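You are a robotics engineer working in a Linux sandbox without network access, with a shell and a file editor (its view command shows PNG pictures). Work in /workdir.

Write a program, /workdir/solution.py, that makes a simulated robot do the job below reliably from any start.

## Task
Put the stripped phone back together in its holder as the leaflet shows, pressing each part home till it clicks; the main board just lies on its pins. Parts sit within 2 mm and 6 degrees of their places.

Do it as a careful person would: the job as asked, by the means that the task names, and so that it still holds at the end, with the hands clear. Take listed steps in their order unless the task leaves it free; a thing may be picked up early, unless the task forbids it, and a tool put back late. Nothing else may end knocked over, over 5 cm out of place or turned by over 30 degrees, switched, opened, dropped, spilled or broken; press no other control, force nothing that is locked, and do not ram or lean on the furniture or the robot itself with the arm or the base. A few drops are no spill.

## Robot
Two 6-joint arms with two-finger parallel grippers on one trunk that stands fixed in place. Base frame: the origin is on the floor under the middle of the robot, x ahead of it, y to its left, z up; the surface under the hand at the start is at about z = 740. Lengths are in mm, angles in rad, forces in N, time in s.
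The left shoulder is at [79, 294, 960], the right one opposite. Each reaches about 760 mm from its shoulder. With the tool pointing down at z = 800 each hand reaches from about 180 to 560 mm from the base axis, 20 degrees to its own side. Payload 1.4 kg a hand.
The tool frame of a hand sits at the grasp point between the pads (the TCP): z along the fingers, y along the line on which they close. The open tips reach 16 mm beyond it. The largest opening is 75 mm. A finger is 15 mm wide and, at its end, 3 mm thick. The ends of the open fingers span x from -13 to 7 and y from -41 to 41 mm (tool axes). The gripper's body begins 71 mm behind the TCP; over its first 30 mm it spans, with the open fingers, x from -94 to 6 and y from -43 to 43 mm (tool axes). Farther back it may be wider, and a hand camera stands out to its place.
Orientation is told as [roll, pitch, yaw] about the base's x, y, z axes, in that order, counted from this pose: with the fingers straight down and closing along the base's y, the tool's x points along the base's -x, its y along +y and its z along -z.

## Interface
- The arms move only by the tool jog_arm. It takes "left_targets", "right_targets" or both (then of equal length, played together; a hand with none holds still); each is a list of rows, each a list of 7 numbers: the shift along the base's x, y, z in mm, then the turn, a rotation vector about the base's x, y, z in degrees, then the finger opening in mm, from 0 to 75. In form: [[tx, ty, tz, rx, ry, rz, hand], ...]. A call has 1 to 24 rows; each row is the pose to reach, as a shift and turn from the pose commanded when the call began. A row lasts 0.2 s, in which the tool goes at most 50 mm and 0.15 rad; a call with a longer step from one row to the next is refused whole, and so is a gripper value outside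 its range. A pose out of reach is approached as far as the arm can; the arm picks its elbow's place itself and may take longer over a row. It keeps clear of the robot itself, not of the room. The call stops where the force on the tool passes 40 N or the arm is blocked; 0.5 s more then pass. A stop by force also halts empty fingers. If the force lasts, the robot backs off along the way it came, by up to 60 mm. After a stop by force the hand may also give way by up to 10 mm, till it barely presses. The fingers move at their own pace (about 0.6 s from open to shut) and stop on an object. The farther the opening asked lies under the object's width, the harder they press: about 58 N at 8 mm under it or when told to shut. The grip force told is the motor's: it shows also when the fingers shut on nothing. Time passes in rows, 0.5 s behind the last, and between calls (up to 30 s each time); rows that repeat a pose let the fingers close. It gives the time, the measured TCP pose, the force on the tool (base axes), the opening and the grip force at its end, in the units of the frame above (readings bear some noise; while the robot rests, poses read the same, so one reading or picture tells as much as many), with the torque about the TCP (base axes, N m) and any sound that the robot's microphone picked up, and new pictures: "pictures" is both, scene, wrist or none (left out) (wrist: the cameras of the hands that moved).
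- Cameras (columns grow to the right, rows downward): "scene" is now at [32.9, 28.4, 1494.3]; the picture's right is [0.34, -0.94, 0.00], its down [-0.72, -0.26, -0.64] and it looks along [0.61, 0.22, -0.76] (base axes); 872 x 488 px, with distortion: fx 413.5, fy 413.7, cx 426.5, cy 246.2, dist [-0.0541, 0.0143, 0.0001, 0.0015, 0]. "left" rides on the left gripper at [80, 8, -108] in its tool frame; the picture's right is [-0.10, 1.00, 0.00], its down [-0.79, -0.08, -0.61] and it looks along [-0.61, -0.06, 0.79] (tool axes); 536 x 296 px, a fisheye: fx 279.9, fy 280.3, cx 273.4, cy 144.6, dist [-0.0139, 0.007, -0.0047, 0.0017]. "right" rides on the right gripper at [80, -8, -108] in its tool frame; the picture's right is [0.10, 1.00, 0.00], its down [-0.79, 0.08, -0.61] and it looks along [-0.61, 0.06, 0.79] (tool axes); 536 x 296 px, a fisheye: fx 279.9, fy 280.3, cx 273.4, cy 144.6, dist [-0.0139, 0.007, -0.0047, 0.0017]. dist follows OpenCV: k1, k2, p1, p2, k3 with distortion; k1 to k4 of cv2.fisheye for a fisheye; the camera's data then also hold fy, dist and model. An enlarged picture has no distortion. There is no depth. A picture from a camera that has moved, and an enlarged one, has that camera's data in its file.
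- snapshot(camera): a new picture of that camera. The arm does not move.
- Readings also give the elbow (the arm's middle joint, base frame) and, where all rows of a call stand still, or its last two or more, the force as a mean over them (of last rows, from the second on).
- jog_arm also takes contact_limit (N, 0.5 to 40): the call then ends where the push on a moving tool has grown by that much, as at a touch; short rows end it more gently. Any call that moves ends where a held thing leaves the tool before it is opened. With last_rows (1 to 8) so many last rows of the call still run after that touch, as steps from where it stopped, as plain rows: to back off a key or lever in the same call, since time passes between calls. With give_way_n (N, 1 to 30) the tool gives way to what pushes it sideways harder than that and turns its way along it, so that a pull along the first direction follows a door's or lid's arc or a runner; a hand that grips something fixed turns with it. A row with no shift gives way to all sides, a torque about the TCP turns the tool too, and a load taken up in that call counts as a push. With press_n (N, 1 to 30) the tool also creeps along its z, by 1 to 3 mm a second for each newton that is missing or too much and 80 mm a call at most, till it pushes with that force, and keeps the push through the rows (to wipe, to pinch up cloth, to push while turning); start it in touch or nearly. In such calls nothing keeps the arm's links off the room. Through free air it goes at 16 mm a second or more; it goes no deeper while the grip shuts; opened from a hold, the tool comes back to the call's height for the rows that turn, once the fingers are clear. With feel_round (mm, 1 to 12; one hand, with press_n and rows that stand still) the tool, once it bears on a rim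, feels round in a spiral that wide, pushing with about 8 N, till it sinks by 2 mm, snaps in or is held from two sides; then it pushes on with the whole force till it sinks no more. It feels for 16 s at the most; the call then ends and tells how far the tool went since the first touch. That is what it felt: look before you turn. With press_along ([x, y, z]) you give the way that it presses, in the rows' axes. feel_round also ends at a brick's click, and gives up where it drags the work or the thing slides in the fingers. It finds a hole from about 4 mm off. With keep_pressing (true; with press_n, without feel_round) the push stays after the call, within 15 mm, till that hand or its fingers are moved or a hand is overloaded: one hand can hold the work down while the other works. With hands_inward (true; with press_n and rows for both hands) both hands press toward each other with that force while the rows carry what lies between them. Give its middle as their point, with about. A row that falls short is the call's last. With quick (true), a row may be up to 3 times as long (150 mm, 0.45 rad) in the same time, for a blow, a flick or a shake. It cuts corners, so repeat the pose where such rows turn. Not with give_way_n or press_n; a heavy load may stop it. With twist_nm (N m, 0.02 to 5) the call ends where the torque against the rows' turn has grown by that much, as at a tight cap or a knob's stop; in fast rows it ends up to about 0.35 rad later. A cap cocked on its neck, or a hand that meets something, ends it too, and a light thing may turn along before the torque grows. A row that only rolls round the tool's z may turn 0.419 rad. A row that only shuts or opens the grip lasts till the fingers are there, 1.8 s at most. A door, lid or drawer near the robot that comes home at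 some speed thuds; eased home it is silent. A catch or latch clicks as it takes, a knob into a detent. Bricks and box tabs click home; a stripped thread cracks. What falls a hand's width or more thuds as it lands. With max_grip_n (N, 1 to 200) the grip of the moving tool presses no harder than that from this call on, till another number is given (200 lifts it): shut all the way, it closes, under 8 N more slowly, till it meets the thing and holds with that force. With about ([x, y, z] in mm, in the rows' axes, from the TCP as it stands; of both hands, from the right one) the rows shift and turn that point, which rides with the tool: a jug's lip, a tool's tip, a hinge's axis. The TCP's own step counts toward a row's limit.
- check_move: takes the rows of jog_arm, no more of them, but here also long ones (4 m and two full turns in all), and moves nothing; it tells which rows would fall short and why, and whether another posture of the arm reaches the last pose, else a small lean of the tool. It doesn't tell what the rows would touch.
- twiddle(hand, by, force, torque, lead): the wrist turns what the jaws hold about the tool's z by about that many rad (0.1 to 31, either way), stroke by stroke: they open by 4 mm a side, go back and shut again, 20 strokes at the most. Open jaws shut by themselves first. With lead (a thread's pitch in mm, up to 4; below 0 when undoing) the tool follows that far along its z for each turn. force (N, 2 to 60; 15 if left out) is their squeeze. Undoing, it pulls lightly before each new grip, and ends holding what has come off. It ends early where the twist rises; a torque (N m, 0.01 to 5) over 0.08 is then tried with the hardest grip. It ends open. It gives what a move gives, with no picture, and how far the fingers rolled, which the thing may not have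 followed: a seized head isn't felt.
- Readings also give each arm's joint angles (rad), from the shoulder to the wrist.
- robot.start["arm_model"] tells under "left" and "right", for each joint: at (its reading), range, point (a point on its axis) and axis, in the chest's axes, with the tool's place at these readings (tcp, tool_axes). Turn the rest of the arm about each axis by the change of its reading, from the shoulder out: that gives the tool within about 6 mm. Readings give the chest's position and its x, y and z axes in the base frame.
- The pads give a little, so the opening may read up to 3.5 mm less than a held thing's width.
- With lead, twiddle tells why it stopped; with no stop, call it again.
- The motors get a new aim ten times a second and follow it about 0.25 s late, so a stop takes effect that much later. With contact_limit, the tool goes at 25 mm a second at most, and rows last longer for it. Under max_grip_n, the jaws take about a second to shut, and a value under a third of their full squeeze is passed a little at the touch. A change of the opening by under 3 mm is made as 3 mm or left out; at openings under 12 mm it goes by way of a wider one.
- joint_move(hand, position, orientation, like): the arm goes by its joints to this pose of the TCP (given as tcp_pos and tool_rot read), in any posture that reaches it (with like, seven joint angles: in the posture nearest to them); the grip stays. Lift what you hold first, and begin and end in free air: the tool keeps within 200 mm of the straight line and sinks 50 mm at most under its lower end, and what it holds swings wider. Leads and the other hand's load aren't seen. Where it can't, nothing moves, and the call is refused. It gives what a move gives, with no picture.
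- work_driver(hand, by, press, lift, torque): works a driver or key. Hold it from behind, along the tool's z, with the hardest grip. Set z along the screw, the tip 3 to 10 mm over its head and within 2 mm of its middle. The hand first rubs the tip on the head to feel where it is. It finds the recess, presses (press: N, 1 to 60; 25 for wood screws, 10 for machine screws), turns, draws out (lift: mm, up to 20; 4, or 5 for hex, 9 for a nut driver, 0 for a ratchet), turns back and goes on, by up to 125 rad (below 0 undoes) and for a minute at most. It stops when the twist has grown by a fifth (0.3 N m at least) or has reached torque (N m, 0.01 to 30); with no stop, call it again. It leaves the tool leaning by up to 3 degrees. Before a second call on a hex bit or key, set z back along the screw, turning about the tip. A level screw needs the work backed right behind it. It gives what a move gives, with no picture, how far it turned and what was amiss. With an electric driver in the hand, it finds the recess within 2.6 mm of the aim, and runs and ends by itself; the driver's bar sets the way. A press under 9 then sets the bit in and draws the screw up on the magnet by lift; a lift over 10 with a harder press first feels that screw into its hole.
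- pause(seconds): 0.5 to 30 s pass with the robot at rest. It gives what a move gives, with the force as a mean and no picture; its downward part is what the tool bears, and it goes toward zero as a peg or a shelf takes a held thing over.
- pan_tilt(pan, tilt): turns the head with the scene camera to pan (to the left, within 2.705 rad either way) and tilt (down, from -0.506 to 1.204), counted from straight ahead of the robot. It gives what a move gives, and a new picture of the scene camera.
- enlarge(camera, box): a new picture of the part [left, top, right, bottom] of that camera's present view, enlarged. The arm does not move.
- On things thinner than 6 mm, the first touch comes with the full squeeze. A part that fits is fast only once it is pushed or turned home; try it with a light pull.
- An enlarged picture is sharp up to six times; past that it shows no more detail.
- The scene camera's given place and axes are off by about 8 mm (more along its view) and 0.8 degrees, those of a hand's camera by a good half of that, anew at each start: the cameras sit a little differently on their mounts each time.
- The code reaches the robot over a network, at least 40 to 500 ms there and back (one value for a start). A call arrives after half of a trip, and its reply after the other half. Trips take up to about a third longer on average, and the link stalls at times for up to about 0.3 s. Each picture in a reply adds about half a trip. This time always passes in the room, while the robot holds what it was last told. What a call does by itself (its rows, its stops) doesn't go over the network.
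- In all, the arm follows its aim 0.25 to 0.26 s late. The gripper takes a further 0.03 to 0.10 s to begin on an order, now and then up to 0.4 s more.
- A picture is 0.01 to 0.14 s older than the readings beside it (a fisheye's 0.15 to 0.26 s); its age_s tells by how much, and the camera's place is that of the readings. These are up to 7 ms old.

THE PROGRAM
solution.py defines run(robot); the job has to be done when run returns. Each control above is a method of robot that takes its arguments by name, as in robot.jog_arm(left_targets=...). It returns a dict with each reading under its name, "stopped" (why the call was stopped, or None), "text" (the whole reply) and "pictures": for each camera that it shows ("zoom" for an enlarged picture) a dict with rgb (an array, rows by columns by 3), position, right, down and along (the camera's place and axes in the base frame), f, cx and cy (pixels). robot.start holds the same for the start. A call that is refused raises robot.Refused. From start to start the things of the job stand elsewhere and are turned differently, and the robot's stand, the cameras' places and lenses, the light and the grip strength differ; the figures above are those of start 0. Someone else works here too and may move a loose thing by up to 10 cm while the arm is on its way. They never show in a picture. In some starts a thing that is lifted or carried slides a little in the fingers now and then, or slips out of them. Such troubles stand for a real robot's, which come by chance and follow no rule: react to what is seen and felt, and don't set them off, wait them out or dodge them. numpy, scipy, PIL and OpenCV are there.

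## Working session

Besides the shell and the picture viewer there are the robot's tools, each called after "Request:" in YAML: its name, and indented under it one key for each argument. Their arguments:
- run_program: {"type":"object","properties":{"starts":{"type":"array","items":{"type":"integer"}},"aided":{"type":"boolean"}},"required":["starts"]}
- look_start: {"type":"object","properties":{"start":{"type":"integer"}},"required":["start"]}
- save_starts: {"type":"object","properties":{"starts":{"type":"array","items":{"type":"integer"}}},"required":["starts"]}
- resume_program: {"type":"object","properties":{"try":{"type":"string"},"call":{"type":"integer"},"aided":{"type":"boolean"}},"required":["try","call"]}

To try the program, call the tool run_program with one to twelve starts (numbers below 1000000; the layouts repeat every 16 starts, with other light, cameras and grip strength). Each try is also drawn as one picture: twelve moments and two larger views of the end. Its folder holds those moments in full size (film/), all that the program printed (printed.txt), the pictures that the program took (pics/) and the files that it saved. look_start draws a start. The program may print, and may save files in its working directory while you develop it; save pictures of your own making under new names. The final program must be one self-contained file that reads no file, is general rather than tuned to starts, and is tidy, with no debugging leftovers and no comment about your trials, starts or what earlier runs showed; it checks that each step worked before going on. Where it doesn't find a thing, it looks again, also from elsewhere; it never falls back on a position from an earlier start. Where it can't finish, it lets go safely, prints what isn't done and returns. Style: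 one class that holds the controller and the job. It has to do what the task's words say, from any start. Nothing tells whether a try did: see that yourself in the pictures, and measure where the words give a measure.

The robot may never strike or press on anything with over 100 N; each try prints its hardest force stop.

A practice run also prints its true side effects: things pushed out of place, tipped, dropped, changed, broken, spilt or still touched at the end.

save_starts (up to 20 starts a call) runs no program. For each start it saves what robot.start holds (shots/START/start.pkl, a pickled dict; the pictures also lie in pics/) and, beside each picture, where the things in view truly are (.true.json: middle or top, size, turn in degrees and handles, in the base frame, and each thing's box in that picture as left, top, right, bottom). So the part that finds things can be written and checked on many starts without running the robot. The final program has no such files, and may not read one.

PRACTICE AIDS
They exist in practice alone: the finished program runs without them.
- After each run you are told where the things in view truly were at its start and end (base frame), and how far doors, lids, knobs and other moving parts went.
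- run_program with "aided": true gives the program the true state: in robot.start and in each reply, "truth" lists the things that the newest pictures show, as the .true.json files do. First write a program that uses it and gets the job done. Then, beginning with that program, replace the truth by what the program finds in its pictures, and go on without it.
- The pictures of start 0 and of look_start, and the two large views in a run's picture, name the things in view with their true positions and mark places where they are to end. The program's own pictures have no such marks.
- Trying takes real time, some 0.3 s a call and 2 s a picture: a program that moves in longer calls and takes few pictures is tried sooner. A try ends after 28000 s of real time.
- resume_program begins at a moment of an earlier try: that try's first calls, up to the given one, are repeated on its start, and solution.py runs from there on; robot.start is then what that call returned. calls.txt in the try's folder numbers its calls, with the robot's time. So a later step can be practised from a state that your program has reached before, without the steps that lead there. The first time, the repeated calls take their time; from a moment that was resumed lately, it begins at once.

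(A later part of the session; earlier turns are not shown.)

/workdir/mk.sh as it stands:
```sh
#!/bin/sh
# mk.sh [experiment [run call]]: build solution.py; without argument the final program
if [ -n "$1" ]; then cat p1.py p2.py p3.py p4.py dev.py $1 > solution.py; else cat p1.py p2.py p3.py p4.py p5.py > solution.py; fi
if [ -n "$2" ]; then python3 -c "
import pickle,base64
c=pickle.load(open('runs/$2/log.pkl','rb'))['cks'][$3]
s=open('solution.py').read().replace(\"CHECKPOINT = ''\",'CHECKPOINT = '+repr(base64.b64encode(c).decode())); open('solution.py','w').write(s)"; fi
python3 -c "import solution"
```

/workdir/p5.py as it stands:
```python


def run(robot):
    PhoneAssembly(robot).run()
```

```bash
cd /workdir; cat p1.py
```

```text
"""Put the stripped phone back together in its holder.

All poses are 4 x 4 matrices in the phone's own axes: the origin in the middle of its floor, X across
it, Y toward its camera end, Z up. Lengths are in mm, angles in rad, forces in N.
"""
import itertools
from contextlib import suppress
from types import SimpleNamespace as Record

import cv2
import numpy as np
from numpy.linalg import LinAlgError, inv, norm, solve
from scipy.spatial import ConvexHull
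from scipy.spatial.transform import Rotation


# ---------------------------------------------------------------------------------------- geometry

def pose(x=0.0, y=0.0, z=0.0, yaw=0.0):
    return motion([x, y, z, 0, 0, yaw])


def motion(twist):
    """The pose that a shift and a rotation vector describe."""
    matrix = np.eye(4)
    matrix[:3, :3] = cv2.Rodrigues(np.array(twist[3:], float))[0]
    matrix[:3, 3] = twist[:3]
    return matrix


def twist_of(matrix):
    return np.r_[matrix[:3, 3], Rotation.from_matrix(matrix[:3, :3]).as_rotvec()]


def axes_at(axes, place):
    matrix = np.eye(4)
    matrix[:3, :3] = np.transpose(axes)
    matrix[:3, 3] = place
    return matrix


def apply(matrix, points):
    return np.asarray(points) @ matrix[:3, :3].T + matrix[:3, 3]


def yaw_of(matrix):
    return np.arctan2(matrix[1, 0], matrix[0, 0])


def tilt_of(matrix):
    return np.arccos(np.clip(matrix[2, 2], -1, 1))


def levelled(matrix, z):
    return pose(*matrix[:2, 3], z, yaw_of(matrix))


def apart(first, second):
    """The level distance between two poses."""
    return norm(first[:2, 3] - second[:2, 3])


def differ(first, second, spread):
    """Whether two poses lie farther apart than that covariance explains."""
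    twist = twist_of(inv(first) @ second)
    return twist @ solve(spread, twist) > 18


def slopes(function, size, step=1e-3):
    """The value of a function at zero, and its Jacobian there."""
    value = function(np.zeros(size))
    return value, np.array([(function(d) - value) / step for d in step * np.eye(size)]).T


def variances(*deviations):
    return np.diag(np.square(deviations))


def carried(spread, matrix):
    """The covariance of a twist about the axes of a pose, told in the axes in which that pose is given."""
    slope = slopes(lambda twist: twist_of(matrix @ motion(twist) @ inv(matrix)), 6, 1e-6)[1]
    return slope @ spread @ slope.T


def ramp(start, end, steps):
    return [start + (end - start) * k / steps for k in range(1, steps + 1)]


def rect(x, y, width, length):
    return np.array([[-1, -1], [1, -1], [1, 1], [-1, 1]]) * [width / 2, length / 2] + [x, y]


def disc(x, y, radius, sides=20):
    angles = np.arange(sides) * 2 * np.pi / sides
    return np.c_[np.cos(angles), np.sin(angles)] * radius * (1 + 3.3 / sides ** 2) + [x, y]


def stack(*layers):
    """The corners of a convex solid from outlines, each followed by its height."""
    return np.vstack([np.c_[outline, np.full(len(outline), z)] for outline, z in zip(layers[::2], layers[1::2])])


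def prism(outline, low, high):
    return stack(outline, low, outline, high)


def mark(outline, z):
    """Something printed or stuck on a face at that height."""
    return prism(outline, z - 0.1, z + 0.01)


def rounded(x, y, width, length, radius):
    turns = np.pi + (np.arange(4)[:, None] * 2 + np.arange(3)).ravel() * np.pi / 4
    core = np.repeat(rect(x, y, width - 2 * radius, length - 2 * radius), 3, axis=0)
    return core + radius * np.c_[np.cos(turns), np.sin(turns)]


def pebble(x, y, width, length, low, high, edge, corner):
    """A box whose upper edges and upright corners are rounded with these radii."""
    return np.vstack([stack(rounded(x, y, width - 2 * inset, length - 2 * inset, corner - inset), z)
                      for inset, z in ((0, low), (0, high - edge), (0.3 * edge, high - 0.3 * edge), (edge, high))])


def walls(x, y, width, length, section):
    """Four walls round an opening; their section is given as (distance outward, height)."""
    rings = np.array([stack(rect(x, y, width + 2 * out, length + 2 * out), z) for out, z in section])
    return [(rings[:, [k, (k + 1) % 4]].reshape(-1, 3), "dark") for k in range(4)]


def build(*solids, shade=0.4):
    """A model, for tracing rays and edges, from convex solids given as (corners, material).
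    shade: how much darker its sides look than its top."""
    planes, edges, owners, feet = [], [], [], []
    for index, (corners, _) in enumerate(solids):
        faces = ConvexHull(corners).equations
        faces = faces[np.unique(faces.round(5) + 0.0, axis=0, return_index=True)[1]]
        on_face = (np.abs(corners @ faces[:, :3].T + faces[:, 3]) < 1e-5).astype(int)
        ends = corners[np.argwhere(np.triu(on_face @ on_face.T >= 2, 1))]
        low, high = corners[:, 2].min(), corners[:, 2].max()
        if high - low < 0.2:
            ends = ends[ends[:, :, 2].min(1) == high]
        planes.append(faces)
        edges.append(ends)
        owners += [index] * len(ends)
        feet.append((ends[:, :, 2].max(1) == low) & (high - low > 1))
    return Record(planes=np.vstack(planes).astype(np.float32), edges=np.vstack(edges), owners=np.array(owners),
                  feet=np.concatenate(feet), firsts=np.cumsum([0] + [len(p) for p in planes[:-1]]),
                  materials=np.array([list(COLOURS).index(material) for _, material in solids]), shade=shade,
                  solids=solids)


def joined(scene):
    """One model from (model, pose) pairs."""
    return build(*[(apply(place, corners), material) for model, place in scene for corners, material in model.solids],
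                 shade=0)


def trace(model, origins, rays):
    """How far along each ray the model is met, which of its solids, and how level the face is there."""
    toward = rays.astype(np.float32) @ model.planes[:, :3].T
    toward[np.abs(toward) < 1e-9] = 1e-9
    reach = -(origins.astype(np.float32) @ model.planes[:, :3].T + model.planes[:, 3]) / toward
    enter = np.maximum.reduceat(np.where(toward < 0, reach, -1e9), model.firsts, axis=1)
    leave = np.minimum.reduceat(np.where(toward > 0, reach, 1e9), model.firsts, axis=1)
    enter[(enter > leave) | (enter < 0)] = 1e6
    depth = enter.min(1)
    level = model.planes[np.abs(reach - depth[:, None]).argmin(1), 2] if model.shade else np.ones(len(rays))
    return depth, enter.argmin(1), level


def gap(model, points):
    """About how far the nearest of the points is outside the model."""
    beyond = points @ model.planes[:, :3].T + model.planes[:, 3]
    return np.maximum.reduceat(beyond, model.firsts, axis=1).min()


def tones(rgb):
    """Brightness and two hues on a logarithmic scale, so that their steps hardly depend on the light."""
    mix = np.array([[1 / 3, 1 / 3, 1 / 3], [2, 0, -2], [-2, 4, -2]], np.float32)
    return np.log(np.maximum(rgb, 0) + 15, dtype=np.float32) @ mix.T


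def pixels(image, points):
    points = points.astype(np.float32)
    return cv2.remap(image, points[..., 0], points[..., 1], cv2.INTER_CUBIC, borderMode=cv2.BORDER_REPLICATE)


# ------------------------------------------------------------------------------ the phone, the hand

COLOURS = dict(mat=(150, 137, 112), table=(141, 139, 129), metal=(170, 170, 168), steel=(170, 170, 168),
               dark=(66, 65, 65), grey=(85, 85, 88), white=(212, 206, 194), strip=(190, 122, 52), pink=(200, 140, 152),
               blue=(70, 100, 160), green=(65, 112, 82), gold=(160, 124, 46), yellow=(212, 180, 90),
               orange=(194, 104, 57), hand=(70, 69, 68))
MATERIALS = np.array(list(COLOURS))
TONES = tones(np.array(list(COLOURS.values())))
SHINY = np.isin(MATERIALS, ["metal", "steel"])

MAT = -30.5
STAND = MAT + 8
WALL = [(0, 0), (0, 2.1), (0.5, 2.75), (1.15, 2.75), (1.15, 0)]


def part(size, seat, solids, grip=3.5, back=0.0, mouth=2.5, turns=1, clicks=True):
    """size: of the body; seat: its foot's place in the phone; grip: how far the fingertips reach below its top;
    back: how far behind its middle they take it; mouth: how far over the seat it finds its guides;
    turns: how many ways round it fits (0: any)."""
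    return Record(size=np.array(size, float), seat=pose(*seat), model=build(*solids), grip=grip, back=back,
                  mouth=mouth, turns=turns, clicks=clicks)


def module(width, length, material):
    return pebble(0, 0, width, length, 0.1, 6, 0.42, 0.75), material


# In the order of the leaflet.
PARTS = {
    "earpiece": part((20, 11, 6), (13, 53.5, 0), [
        module(20, 11, "white"), (mark(rect(0, 2.15, 14.05, 3.55), 6), "dark"),
        (mark(rect(0, -3.5, 12.1, 3.3), 6), "strip")]),
    "camera": part((18, 16, 6), (-15, 51, 0), [
        module(18, 16, "metal"), (prism(disc(0, 2, 4.9), 6, 7.4), "dark"),
        (mark(disc(0, 2, 2.25), 7.4), "blue"), (mark(rect(0, -6.1, 12.1, 3.35), 6), "strip")]),
    "charging port": part((16, 15, 6), (0, -52, 0), [
        module(16, 15, "blue"), (mark(rect(0, -3.3, 7.9, 7.5), 6.2), "metal"),
        (mark(rect(0, 5.4, 12.15, 3.3), 6), "strip")]),
    "motor": part((12, 12, 6), (-17.5, -52, 0), [
        (stack(disc(0, 0, 5.2), 0, disc(0, 0, 6), 0.62, disc(0, 0, 6), 5.63, disc(0, 0, 5.68), 6), "gold"),
        (mark(disc(0, 0, 4.23), 6.17), "dark")], turns=0),
    "loudspeaker": part((14, 17, 6), (17.5, -51, 0), [
        module(14, 17, "dark"), (mark(rect(0, -1.75, 10.1, 9.6), 6.1), "metal"),
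        (mark(rect(0, -1.75, 7.6, 7.05), 6.12), "grey"), (mark(rect(0, 6.4, 10.2, 3.3), 6), "strip")]),
    "main board": part((48, 22, 1.6), (0, 28, 2.4), [
        (prism(rect(0, 0, 48, 21.9), -0.3, 1.6), "green"),
        (stack(rect(0, 0, 27, 15), 1.6, rect(0, 0, 27, 15), 2.7, rect(0, 0, 25.2, 12.6), 3.9), "dark"),
        (mark(rect(-20.1, -4, 6, 10.3), 1.6), "white")], grip=2.9, mouth=4.2, clicks=False),
    "shield": part((30, 18, 4), (0, 28, 4), [(prism(rounded(0, 0, 29.9, 18, 0.85), 0.25, 3.85), "metal")],
                   grip=3.6, back=-1.5, mouth=2, turns=2),
    "battery": part((44, 52, 7), (0, -13, 0), [
        (pebble(0, 0, 44, 52, 0, 7, 0.4, 0.8), "dark"), (mark(rect(0, 19.05, 42.3, 3.25), 7), "yellow"),
        (mark(rect(0, 23.5, 20.25, 3.3), 7), "strip"), (mark(rect(-6.3, -19.05, 21.1, 6.25), 7), "white")],
        grip=4.2),
    "back cover": part((58, 128, 10), (0, 0, 0), [
        (pebble(0, 0, 58, 128, 0.6, 10, 1.1, 2.75), "orange"), (prism(rect(0, -64, 8.65, 0.03), 3.1, 5.9), "dark"),
        *[(mark(disc(x, y, 0.6, 6), 10), "grey") for x in (14, 17, 20) for y in (-55, -52, -49)],
        (mark(disc(-15, 53, 7), 10), "dark"), (mark(disc(-2, 53, 1.95, 12), 10), "white")],
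        grip=6.5, back=14),
}

HOLDER = Record(size=np.array([100.0, 164, 0]), turns=1, model=build(
    (pebble(0, 0, 100, 164, MAT, -17.4, 0.4, 5.2), "dark"),
    (pebble(0, 0, 58, 128, -6, -0.05, 0.7, 2.7), "dark"),
    (prism(rect(0, 0, 51.6, 120.4), -4, 0), "metal"),
    *[(mark(rect(*gap), 0), "dark") for gap in ((17.5, -40.75, 16.6, 1.5), (-9.75, -52, 1.5, 16))],
    *[(prism(rect(0, y, 31.3, 11.8), -17.4, -2), "metal") for y in (-70, 70)],
    *[(mark(disc(x, y, 0.9, 6), -0.7), "dark") for x in (-9, 9) for y in (-70, 70)],
    *walls(0, 0, 51.6, 124.3, [(0, 0), (0, 2.5), (0.7, 2.5), (2.05, 0)]),
    *[wall for name in ("camera", "earpiece", "charging port", "loudspeaker", "motor", "battery")
      for wall in walls(*PARTS[name].seat[:2, 3], *PARTS[name].size[:2] + 0.55, WALL)],
    *[(mark(rect(x, y, width, 3.25), 0), "strip") for x, y, width in [
        (-15, 45.5, 14.15), (13, 50.35, 16.25), (0, 10.6, 20.1), (0, -46.95, 12.15), (17.5, -44.95, 10.1)]],
    (prism(rect(0, 28, 12, 12), 0, 2.25), "pink"),
    *[(prism(rect(x, 28.7, 7, 18.6), 0, 2.4), "steel") for x in (-20.5, 20.5)],
    *[(stack(disc(x, y, 1.3, 8), 2.4, disc(x, y, 1.3, 8), 5.35, disc(x, y, 0.4, 8), 7.4), "steel")
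      for x, y in ((-20, 34), (20, 25))], shade=0))

BENCH = build((prism(rect(0, 0, 520, 240), MAT - 6, MAT), "mat"),
              (prism(rect(0, 0, 2000, 2000), MAT - 50, MAT - 6), "table"), shade=0)

# The finger on the tool's +y side, from its pad's plane: its solids, and the stretches of its outline that the
# hand's camera sees, each with a number of points.
FINGER = build(
    (np.array([[6.5, 0, 16.2], [-5.2, 0, 16.2], [6.5, 3.2, 16.2], [-5.2, 3.2, 16.2],
               [6.5, 0, -12], [-31, 0, -12], [6.5, 8, -12], [-31, 8, -12]]), "hand"),
    (np.array([[6.5, 0, -12], [-31, 0, -12], [6.5, 8, -12], [-31, 8, -12],
               [6.5, 0, -71], [-86, 0, -71], [6.5, 38, -71], [-86, 38, -71]]), "hand"))
FINGER_OUTLINE = [((5.74, 6.8, -6), (5.79, 3.08, 14.99), 14), ((6.31, 2.28, 15.23), (6.46, 1.31, 15.32), 3),
                  ((6.38, 0.1, 16.05), (-3, 0.06, 16.2), 10), ((-6, 0.04, 15.15), (-22, 0.18, -2.45), 12),
                  ((-22, 0.36, -2.23), (-40, 1.51, -22.49), 8)]
PALM = build((prism(rect(-44, 0, 100, 86), -110, -71), "hand"))
PAD = np.array([(x, 0, z) for x in np.arange(6.4, -24, -0.5) for z in np.arange(16.1, 0, -0.5)
                if x > min(-8.2, -4.7 - 0.91 * (16.1 - z))])
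FINGER_POINTS = np.vstack([np.linspace(a, b, 12) for a, b in FINGER.edges] + [[[-8.2, 0, 16.2], [-8.2, 3.2, 16.2]]])
WRIST_POINTS = np.array([*itertools.product((-94, 6), (-43, 43), (-71, -101)),
                         *itertools.product((60, 100), (-28, 0, 28), (-92, -135))])
MIRROR = np.diag([1.0, -1, 1, 1])
DOWN = axes_at([[0, -1, 0], [-1, 0, 0], [0, 0, -1]], [0, 0, 0])


def hand_scene(tool, opening):
    finger = pose(y=opening / 2)
    return [(FINGER, tool @ finger), (FINGER, tool @ MIRROR @ finger), (PALM, tool)]


def hand_points(opening):
    finger = FINGER_POINTS + [0, opening / 2, 0]
    return np.vstack([finger, finger * [1, -1, 1], WRIST_POINTS])


def fingers_at(place, turn, lean, depth):
    """The tool's pose with its pads that deep below a place, turned about the vertical and leaning forward."""
    tool = pose(yaw=turn) @ motion([0, 0, 0, lean, 0, 0]) @ DOWN
    pad = apply(tool, PAD)
    lowest = pad[:, 2].min()
    tool[:3, 3] = -np.r_[pad[pad[:, 2] <= lowest + depth, :2].mean(0), lowest + depth]
    return pose(*place) @ tool
```

```bash
cd /workdir; ./mk.sh; awk 'length>120' solution.py | wc -l; wc -l solution.py; grep -n "open(\|pickle\|truth\|CHECKPOINT" solution.py; cp solution.py solution_v10.py; md5sum solution.py
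```

```text
0
1507 solution.py
767f7c636ae92945d5c56129e1f562c0  solution.py
```

Request:
run_program:
  starts: [104,105,106,107,108,109,110,111,112,113,114,115]

```text
start 104: the program ran to its end; ended at 865 s after 486 calls; force stops 0; side effects: none; picture: runs/040_start104/film.png
truly, at the start (base frame, mm): main board middle [464.0, 155.0, 756.0], turned -80.0 degrees; processor shield middle [535.0, 80.0, 756.0], turned -58.0 degrees; camera unit middle [595.0, 80.0, 758.0], turned -108.0 degrees; earpiece unit middle [600.0, -130.0, 757.0], turned -78.0 degrees; charging port unit middle [540.0, -133.0, 757.0], turned -160.0 degrees; loudspeaker unit middle [480.0, -130.0, 757.0], turned -65.0 degrees; vibration motor middle [475.0, 80.0, 757.0], turned -90.0 degrees; slim battery middle [560.0, -210.0, 757.0], turned -106.0 degrees; back cover middle [566.0, 185.0, 751.0], turned 12.0 degrees; clamped phone frame middle [530.0, -25.0, 765.0], turned -90.0 degrees; beige job board middle [530.0, -25.0, 748.0], turned -90.0 degrees
truly, at the end (base frame, mm): main board middle [559.0, -25.0, 781.0], turned -90.0 degrees; processor shield middle [559.0, -25.0, 783.0], turned -90.0 degrees; camera unit middle [582.0, -10.0, 781.0], turned -90.0 degrees; charging port unit middle [479.0, -25.0, 780.0], turned -90.0 degrees; loudspeaker unit middle [480.0, -42.0, 780.0], turned -91.0 degrees; vibration motor middle [479.0, -8.0, 780.0], turned -92.0 degrees; slim battery middle [518.0, -25.0, 781.0], turned -90.0 degrees; back cover middle [531.0, -25.0, 782.0], turned -90.0 degrees
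With the shield: it is not clear how it sits in the fingers.
With the shield: it is not clear how it sits in the fingers.
The phone is back together.

start 105: the program ran to its end; ended at 816 s after 605 calls; force stops 0; side effects: none; picture: runs/040_start105/film.png
truly, at the start (base frame, mm): main board middle [464.0, 155.0, 756.0], turned -80.0 degrees; processor shield middle [535.0, 80.0, 756.0], turned -58.0 degrees; camera unit middle [595.0, 80.0, 758.0], turned -108.0 degrees; earpiece unit middle [600.0, -130.0, 757.0], turned -78.0 degrees; charging port unit middle [540.0, -133.0, 757.0], turned -160.0 degrees; loudspeaker unit middle [480.0, -130.0, 757.0], turned -65.0 degrees; vibration motor middle [475.0, 80.0, 757.0], turned -90.0 degrees; slim battery middle [560.0, -210.0, 757.0], turned -106.0 degrees; back cover middle [578.0, 165.0, 751.0], turned -90.0 degrees; clamped phone frame middle [530.0, -25.0, 765.0], turned -90.0 degrees; beige job board middle [530.0, -25.0, 748.0], turned -90.0 degrees
truly, at the end (base frame, mm): main board middle [559.0, -25.0, 781.0], turned -90.0 degrees; processor shield middle [559.0, -25.0, 783.0], turned -90.0 degrees; camera unit middle [582.0, -10.0, 781.0], turned -90.0 degrees; earpiece unit middle [584.0, -38.0, 780.0], turned -90.0 degrees; charging port unit middle [479.0, -25.0, 780.0], turned -91.0 degrees; loudspeaker unit middle [480.0, -42.0, 780.0], turned -89.0 degrees; slim battery middle [518.0, -25.0, 781.0], turned -90.0 degrees; back cover middle [531.0, -25.0, 782.0], turned -90.0 degrees
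With the earpiece: it does not find its guides.
With the earpiece: it does not find its guides.
The phone is back together.

start 106: the program ran to its end; ended at 693 s after 421 calls; force stops 0; side effects: none; picture: runs/040_start106/film.png
truly, at the start (base frame, mm): main board middle [464.0, 155.0, 756.0], turned -80.0 degrees; processor shield middle [535.0, 80.0, 756.0], turned -58.0 degrees; camera unit middle [595.0, 80.0, 758.0], turned -108.0 degrees; earpiece unit middle [600.0, -130.0, 757.0], turned -78.0 degrees; charging port unit middle [540.0, -133.0, 757.0], turned -160.0 degrees; loudspeaker unit middle [480.0, -130.0, 757.0], turned -65.0 degrees; vibration motor middle [475.0, 80.0, 757.0], turned -90.0 degrees; slim battery middle [560.0, -210.0, 757.0], turned -106.0 degrees; back cover middle [583.0, 187.0, 751.0], turned -56.0 degrees; clamped phone frame middle [530.0, -25.0, 765.0], turned -90.0 degrees; beige job board middle [530.0, -25.0, 748.0], turned -90.0 degrees
truly, at the end (base frame, mm): main board middle [559.0, -25.0, 781.0], turned -90.0 degrees; processor shield middle [559.0, -25.0, 783.0], turned -89.0 degrees; camera unit middle [581.0, -10.0, 781.0], turned -90.0 degrees; charging port unit middle [478.0, -25.0, 780.0], turned -89.0 degrees; loudspeaker unit middle [479.0, -42.0, 780.0], turned -90.0 degrees; vibration motor middle [478.0, -8.0, 780.0], turned -88.0 degrees; slim battery middle [517.0, -25.0, 781.0], turned -90.0 degrees; back cover middle [530.0, -25.0, 782.0], turned -90.0 degrees
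The phone is back together.

start 107: the program ran to its end; ended at 752 s after 427 calls; force stops 0; side effects: none; picture: runs/040_start107/film.png
truly, at the start (base frame, mm): main board middle [464.0, 155.0, 756.0], turned -80.0 degrees; processor shield middle [535.0, 80.0, 756.0], turned -58.0 degrees; camera unit middle [595.0, 80.0, 758.0], turned -108.0 degrees; earpiece unit middle [600.0, -130.0, 757.0], turned -78.0 degrees; charging port unit middle [540.0, -133.0, 757.0], turned -160.0 degrees; loudspeaker unit middle [480.0, -130.0, 757.0], turned -65.0 degrees; vibration motor middle [475.0, 80.0, 757.0], turned -90.0 degrees; slim battery middle [560.0, -210.0, 757.0], turned -106.0 degrees; back cover middle [578.0, 165.0, 751.0], turned -90.0 degrees; clamped phone frame middle [530.0, -25.0, 765.0], turned -90.0 degrees; beige job board middle [530.0, -25.0, 748.0], turned -90.0 degrees
truly, at the end (base frame, mm): main board middle [559.0, -25.0, 781.0], turned -90.0 degrees; processor shield middle [559.0, -25.0, 783.0], turned -91.0 degrees; camera unit middle [582.0, -10.0, 781.0], turned -90.0 degrees; charging port unit middle [479.0, -25.0, 780.0], turned -90.0 degrees; loudspeaker unit middle [480.0, -42.0, 780.0], turned -89.0 degrees; vibration motor middle [479.0, -8.0, 780.0], turned -88.0 degrees; slim battery middle [518.0, -25.0, 781.0], turned -90.0 degrees; back cover middle [531.0, -25.0, 782.0], turned -90.0 degrees
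The phone is back together.

start 108: the program ran to its end; ended at 631 s after 410 calls; force stops 0; side effects: none; picture: runs/040_start108/film.png
truly, at the start (base frame, mm): main board middle [464.0, 155.0, 756.0], turned -80.0 degrees; processor shield middle [535.0, 80.0, 756.0], turned -58.0 degrees; camera unit middle [595.0, 80.0, 758.0], turned -108.0 degrees; earpiece unit middle [600.0, -130.0, 757.0], turned -78.0 degrees; charging port unit middle [540.0, -133.0, 757.0], turned -160.0 degrees; loudspeaker unit middle [480.0, -130.0, 757.0], turned -65.0 degrees; vibration motor middle [475.0, 80.0, 757.0], turned -90.0 degrees; slim battery middle [560.0, -210.0, 757.0], turned -106.0 degrees; back cover middle [578.0, 165.0, 751.0], turned -90.0 degrees; clamped phone frame middle [530.0, -25.0, 765.0], turned -90.0 degrees; beige job board middle [530.0, -25.0, 748.0], turned -90.0 degrees
truly, at the end (base frame, mm): main board middle [559.0, -25.0, 781.0], turned -90.0 degrees; camera unit middle [581.0, -10.0, 781.0], turned -89.0 degrees; earpiece unit middle [584.0, -38.0, 780.0], turned -90.0 degrees; charging port unit middle [478.0, -25.0, 780.0], turned -91.0 degrees; loudspeaker unit middle [479.0, -42.0, 780.0], turned -90.0 degrees; slim battery middle [517.0, -25.0, 781.0], turned -90.0 degrees; back cover middle [530.0, -25.0, 782.0], turned -90.0 degrees
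The phone is back together.

start 109: the program ran to its end; ended at 878 s after 524 calls; force stops 0; side effects: none; picture: runs/040_start109/film.png
truly, at the start (base frame, mm): main board middle [464.0, 155.0, 756.0], turned -80.0 degrees; processor shield middle [535.0, 80.0, 756.0], turned -58.0 degrees; camera unit middle [595.0, 80.0, 758.0], turned -108.0 degrees; earpiece unit middle [600.0, -130.0, 757.0], turned -78.0 degrees; charging port unit middle [540.0, -133.0, 757.0], turned -160.0 degrees; loudspeaker unit middle [480.0, -130.0, 757.0], turned -65.0 degrees; vibration motor middle [475.0, 80.0, 757.0], turned -90.0 degrees; slim battery middle [560.0, -210.0, 757.0], turned -106.0 degrees; back cover middle [572.0, 181.0, 751.0], turned 83.0 degrees; clamped phone frame middle [530.0, -25.0, 765.0], turned -90.0 degrees; beige job board middle [530.0, -25.0, 748.0], turned -90.0 degrees
truly, at the end (base frame, mm): main board middle [559.0, -25.0, 781.0], turned -90.0 degrees; processor shield middle [559.0, -25.0, 783.0], turned -90.0 degrees; camera unit middle [581.0, -10.0, 781.0], turned -91.0 degrees; charging port unit middle [478.0, -25.0, 780.0], turned -89.0 degrees; loudspeaker unit middle [479.0, -42.0, 780.0], turned -90.0 degrees; slim battery middle [517.0, -25.0, 781.0], turned -90.0 degrees; back cover middle [530.0, -25.0, 782.0], turned -90.0 degrees
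With the earpiece: the hand does not line up.
With the charging port: it has slipped out of the fingers.
The phone is back together.

start 110: the program ran to its end; ended at 1389 s after 865 calls; force stops 0; side effects: none; picture: runs/040_start110/film.png
truly, at the start (base frame, mm): main board middle [464.0, 105.0, 756.0], turned -80.0 degrees; processor shield middle [535.0, 30.0, 756.0], turned -58.0 degrees; camera unit middle [595.0, 30.0, 758.0], turned -108.0 degrees; earpiece unit middle [600.0, -180.0, 757.0], turned -78.0 degrees; charging port unit middle [540.0, -183.0, 757.0], turned -160.0 degrees; loudspeaker unit middle [480.0, -180.0, 757.0], turned -65.0 degrees; vibration motor middle [475.0, 30.0, 757.0], turned -90.0 degrees; slim battery middle [560.0, -260.0, 757.0], turned -106.0 degrees; back cover middle [547.0, 130.0, 751.0], turned -14.0 degrees; clamped phone frame middle [530.0, -75.0, 765.0], turned -90.0 degrees; beige job board middle [530.0, -75.0, 748.0], turned -90.0 degrees
truly, at the end (base frame, mm): main board middle [559.0, -75.0, 781.0], turned -90.0 degrees; processor shield middle [559.0, -75.0, 783.0], turned -90.0 degrees; camera unit middle [582.0, -60.0, 781.0], turned -90.0 degrees; earpiece unit middle [584.0, -88.0, 780.0], turned -90.0 degrees; charging port unit middle [479.0, -75.0, 780.0], turned -90.0 degrees; loudspeaker unit middle [480.0, -92.0, 780.0], turned -88.0 degrees; vibration motor middle [479.0, -57.0, 780.0], turned -76.0 degrees; slim battery middle [518.0, -75.0, 781.0], turned -90.0 degrees; back cover middle [528.0, 9.0, 760.0], turned 87.0 degrees; clamped phone frame middle [531.0, -75.0, 765.0], turned -90.0 degrees; beige job board middle [531.0, -75.0, 748.0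], turned -90.0 degrees
With the main board: it is not clear how it sits in the fingers.
With the main board: it is not clear how it sits in the fingers.
With the main board: it has slipped out of the fingers.
With the main board: it is not where it was.
With the battery: it has slipped out of the fingers.
With the battery: the fingers did not take it squarely.
With the back cover: it has slipped out of the fingers.
With the back cover: it is not where it was.
With the back cover: it is out of reach.
With the back cover: the fingers did not take it squarely.
With the back cover: the fingers did not take it squarely.
With the back cover: it is not where it was.
With the back cover: it has slipped out of the fingers.
With the back cover: it is not where it was.
With the back cover: it is out of reach.
With the back cover: it is out of reach.
With the back cover: it is out of reach.
With the back cover: it is out of reach.
With the back cover: it is not where it was.
With the back cover: it is out of reach.
Given up: the back cover does not go home. Not fitted: back cover.

start 111: the program ran to its end; ended at 610 s after 433 calls; force stops 0; side effects: none; picture: runs/040_start111/film.png
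truly, at the start (base frame, mm): main board middle [464.0, 155.0, 756.0], turned -80.0 degrees; processor shield middle [535.0, 80.0, 756.0], turned -58.0 degrees; camera unit middle [595.0, 80.0, 758.0], turned -108.0 degrees; earpiece unit middle [600.0, -130.0, 757.0], turned -78.0 degrees; charging port unit middle [540.0, -133.0, 757.0], turned -160.0 degrees; loudspeaker unit middle [480.0, -130.0, 757.0], turned -65.0 degrees; vibration motor middle [475.0, 80.0, 757.0], turned -90.0 degrees; slim battery middle [560.0, -210.0, 757.0], turned -106.0 degrees; back cover middle [560.0, 176.0, 751.0], turned -90.0 degrees; clamped phone frame middle [530.0, -25.0, 765.0], turned -90.0 degrees; beige job board middle [530.0, -25.0, 748.0], turned -90.0 degrees
truly, at the end (base frame, mm): main board middle [559.0, -25.0, 781.0], turned -90.0 degrees; earpiece unit middle [584.0, -38.0, 780.0], turned -91.0 degrees; charging port unit middle [478.0, -25.0, 780.0], turned -90.0 degrees; loudspeaker unit middle [479.0, -43.0, 780.0], turned -89.0 degrees; vibration motor middle [478.0, -8.0, 780.0], turned -90.0 degrees; slim battery middle [517.0, -25.0, 781.0], turned -90.0 degrees; back cover middle [530.0, -25.0, 782.0], turned -90.0 degrees
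The phone is back together.

start 112: the program ran to its end; ended at 623 s after 420 calls; force stops 0; side effects: none; picture: runs/040_start112/film.png
truly, at the start (base frame, mm): main board middle [464.0, 155.0, 756.0], turned -80.0 degrees; processor shield middle [535.0, 80.0, 756.0], turned -58.0 degrees; camera unit middle [595.0, 80.0, 758.0], turned -108.0 degrees; earpiece unit middle [600.0, -130.0, 757.0], turned -78.0 degrees; charging port unit middle [540.0, -133.0, 757.0], turned -160.0 degrees; loudspeaker unit middle [480.0, -130.0, 757.0], turned -65.0 degrees; vibration motor middle [475.0, 80.0, 757.0], turned -90.0 degrees; slim battery middle [560.0, -210.0, 757.0], turned -106.0 degrees; back cover middle [578.0, 165.0, 751.0], turned -90.0 degrees; clamped phone frame middle [530.0, -25.0, 765.0], turned -90.0 degrees; beige job board middle [530.0, -25.0, 748.0], turned -90.0 degrees
truly, at the end (base frame, mm): main board middle [559.0, -24.0, 781.0], turned -90.0 degrees; processor shield middle [559.0, -24.0, 783.0], turned -90.0 degrees; camera unit middle [582.0, -10.0, 781.0], turned -90.0 degrees; earpiece unit middle [584.0, -38.0, 780.0], turned -90.0 degrees; charging port unit middle [479.0, -25.0, 780.0], turned -91.0 degrees; loudspeaker unit middle [480.0, -42.0, 780.0], turned -90.0 degrees; vibration motor middle [479.0, -7.0, 780.0], turned -89.0 degrees; slim battery middle [518.0, -25.0, 781.0], turned -90.0 degrees; back cover middle [531.0, -25.0, 782.0], turned -90.0 degrees
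The phone is back together.

start 113: the program ran to its end; ended at 747 s after 514 calls; force stops 0; side effects: none; picture: runs/040_start113/film.png
truly, at the start (base frame, mm): main board middle [464.0, 155.0, 756.0], turned -80.0 degrees; processor shield middle [535.0, 80.0, 756.0], turned -58.0 degrees; camera unit middle [595.0, 80.0, 758.0], turned -108.0 degrees; earpiece unit middle [600.0, -130.0, 757.0], turned -78.0 degrees; charging port unit middle [540.0, -133.0, 757.0], turned -160.0 degrees; loudspeaker unit middle [480.0, -130.0, 757.0], turned -65.0 degrees; vibration motor middle [475.0, 80.0, 757.0], turned -90.0 degrees; slim battery middle [560.0, -210.0, 757.0], turned -106.0 degrees; back cover middle [578.0, 165.0, 751.0], turned -90.0 degrees; clamped phone frame middle [530.0, -25.0, 765.0], turned -90.0 degrees; beige job board middle [530.0, -25.0, 748.0], turned -90.0 degrees
truly, at the end (base frame, mm): main board middle [559.0, -25.0, 781.0], turned -90.0 degrees; processor shield middle [559.0, -25.0, 783.0], turned -90.0 degrees; camera unit middle [582.0, -10.0, 781.0], turned -90.0 degrees; charging port unit middle [479.0, -25.0, 780.0], turned -90.0 degrees; loudspeaker unit middle [480.0, -43.0, 780.0], turned -89.0 degrees; vibration motor middle [479.0, -8.0, 780.0], turned -88.0 degrees; slim battery middle [518.0, -25.0, 781.0], turned -90.0 degrees; back cover middle [531.0, -25.0, 782.0], turned -90.0 degrees
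With the shield: it is not clear how it sits in the fingers.
The phone is back together.

start 114: the program ran to its end; ended at 992 s after 544 calls; force stops 0; side effects: none; picture: runs/040_start114/film.png
truly, at the start (base frame, mm): main board middle [464.0, 155.0, 756.0], turned -80.0 degrees; processor shield middle [535.0, 80.0, 756.0], turned -58.0 degrees; camera unit middle [595.0, 80.0, 758.0], turned -108.0 degrees; earpiece unit middle [600.0, -130.0, 757.0], turned -78.0 degrees; charging port unit middle [540.0, -133.0, 757.0], turned -160.0 degrees; loudspeaker unit middle [480.0, -130.0, 757.0], turned -65.0 degrees; vibration motor middle [475.0, 80.0, 757.0], turned -90.0 degrees; slim battery middle [560.0, -210.0, 757.0], turned -106.0 degrees; back cover middle [578.0, 165.0, 751.0], turned -90.0 degrees; clamped phone frame middle [530.0, -25.0, 765.0], turned -90.0 degrees; beige job board middle [530.0, -25.0, 748.0], turned -90.0 degrees
truly, at the end (base frame, mm): main board middle [559.0, -25.0, 781.0], turned -90.0 degrees; processor shield middle [559.0, -25.0, 783.0], turned -91.0 degrees; camera unit middle [581.0, -10.0, 781.0], turned -90.0 degrees; earpiece unit middle [584.0, -38.0, 780.0], turned -90.0 degrees; charging port unit middle [478.0, -25.0, 780.0], turned -91.0 degrees; loudspeaker unit middle [479.0, -42.0, 780.0], turned -90.0 degrees; vibration motor middle [478.0, -7.0, 780.0], turned -88.0 degrees; slim battery middle [492.0, -182.0, 749.0], turned -90.0 degrees; back cover middle [578.0, 165.0, 751.0], turned -90.0 degrees
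With the shield: it is not clear how it sits in the fingers.
With the shield: it is not clear how it sits in the fingers.
With the battery: it has slipped out of the fingers.
With the battery: it is not where it was.
With the battery: it is not where it was.
With the battery: it is not where it was.
With the battery: it is not where it was.
With the battery: it is not where it was.
With the battery: it is not where it was.
With the battery: it is out of reach.
With the battery: it is out of reach.
With the battery: it is not where it was.
With the battery: it is out of reach.
With the battery: it is not where it was.
With the battery: it is not where it was.
With the battery: it is not where it was.
With the battery: it is out of reach.
With the battery: it is not where it was.
With the battery: it is not where it was.
Given up: the battery does not go home. Not fitted: battery, back cover.

start 115: the program ran to its end; ended at 831 s after 537 calls; force stops 0; side effects: none; picture: runs/040_start115/film.png
truly, at the start (base frame, mm): main board middle [464.0, 155.0, 756.0], turned -80.0 degrees; processor shield middle [535.0, 80.0, 756.0], turned -58.0 degrees; camera unit middle [595.0, 80.0, 758.0], turned -108.0 degrees; earpiece unit middle [600.0, -130.0, 757.0], turned -78.0 degrees; charging port unit middle [540.0, -133.0, 757.0], turned -160.0 degrees; loudspeaker unit middle [480.0, -130.0, 757.0], turned -65.0 degrees; vibration motor middle [475.0, 80.0, 757.0], turned -90.0 degrees; slim battery middle [560.0, -210.0, 757.0], turned -106.0 degrees; back cover middle [578.0, 165.0, 751.0], turned -90.0 degrees; clamped phone frame middle [530.0, -25.0, 765.0], turned -90.0 degrees; beige job board middle [530.0, -25.0, 748.0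], turned -90.0 degrees
truly, at the end (base frame, mm): main board middle [559.0, -25.0, 781.0], turned -90.0 degrees; processor shield middle [559.0, -25.0, 783.0], turned -89.0 degrees; camera unit middle [582.0, -10.0, 781.0], turned -90.0 degrees; charging port unit middle [479.0, -25.0, 780.0], turned -90.0 degrees; loudspeaker unit middle [480.0, -43.0, 780.0], turned -91.0 degrees; vibration motor middle [479.0, -8.0, 780.0], turned -87.0 degrees; slim battery middle [518.0, -25.0, 781.0], turned -90.0 degrees; back cover middle [531.0, -25.0, 782.0], turned -90.0 degrees
With the main board: it has slipped out of the fingers.
With the main board: the fingers did not take it squarely.
With the battery: it has slipped out of the fingers.
With the battery: it has slipped out of the fingers.
The phone is back together.
```

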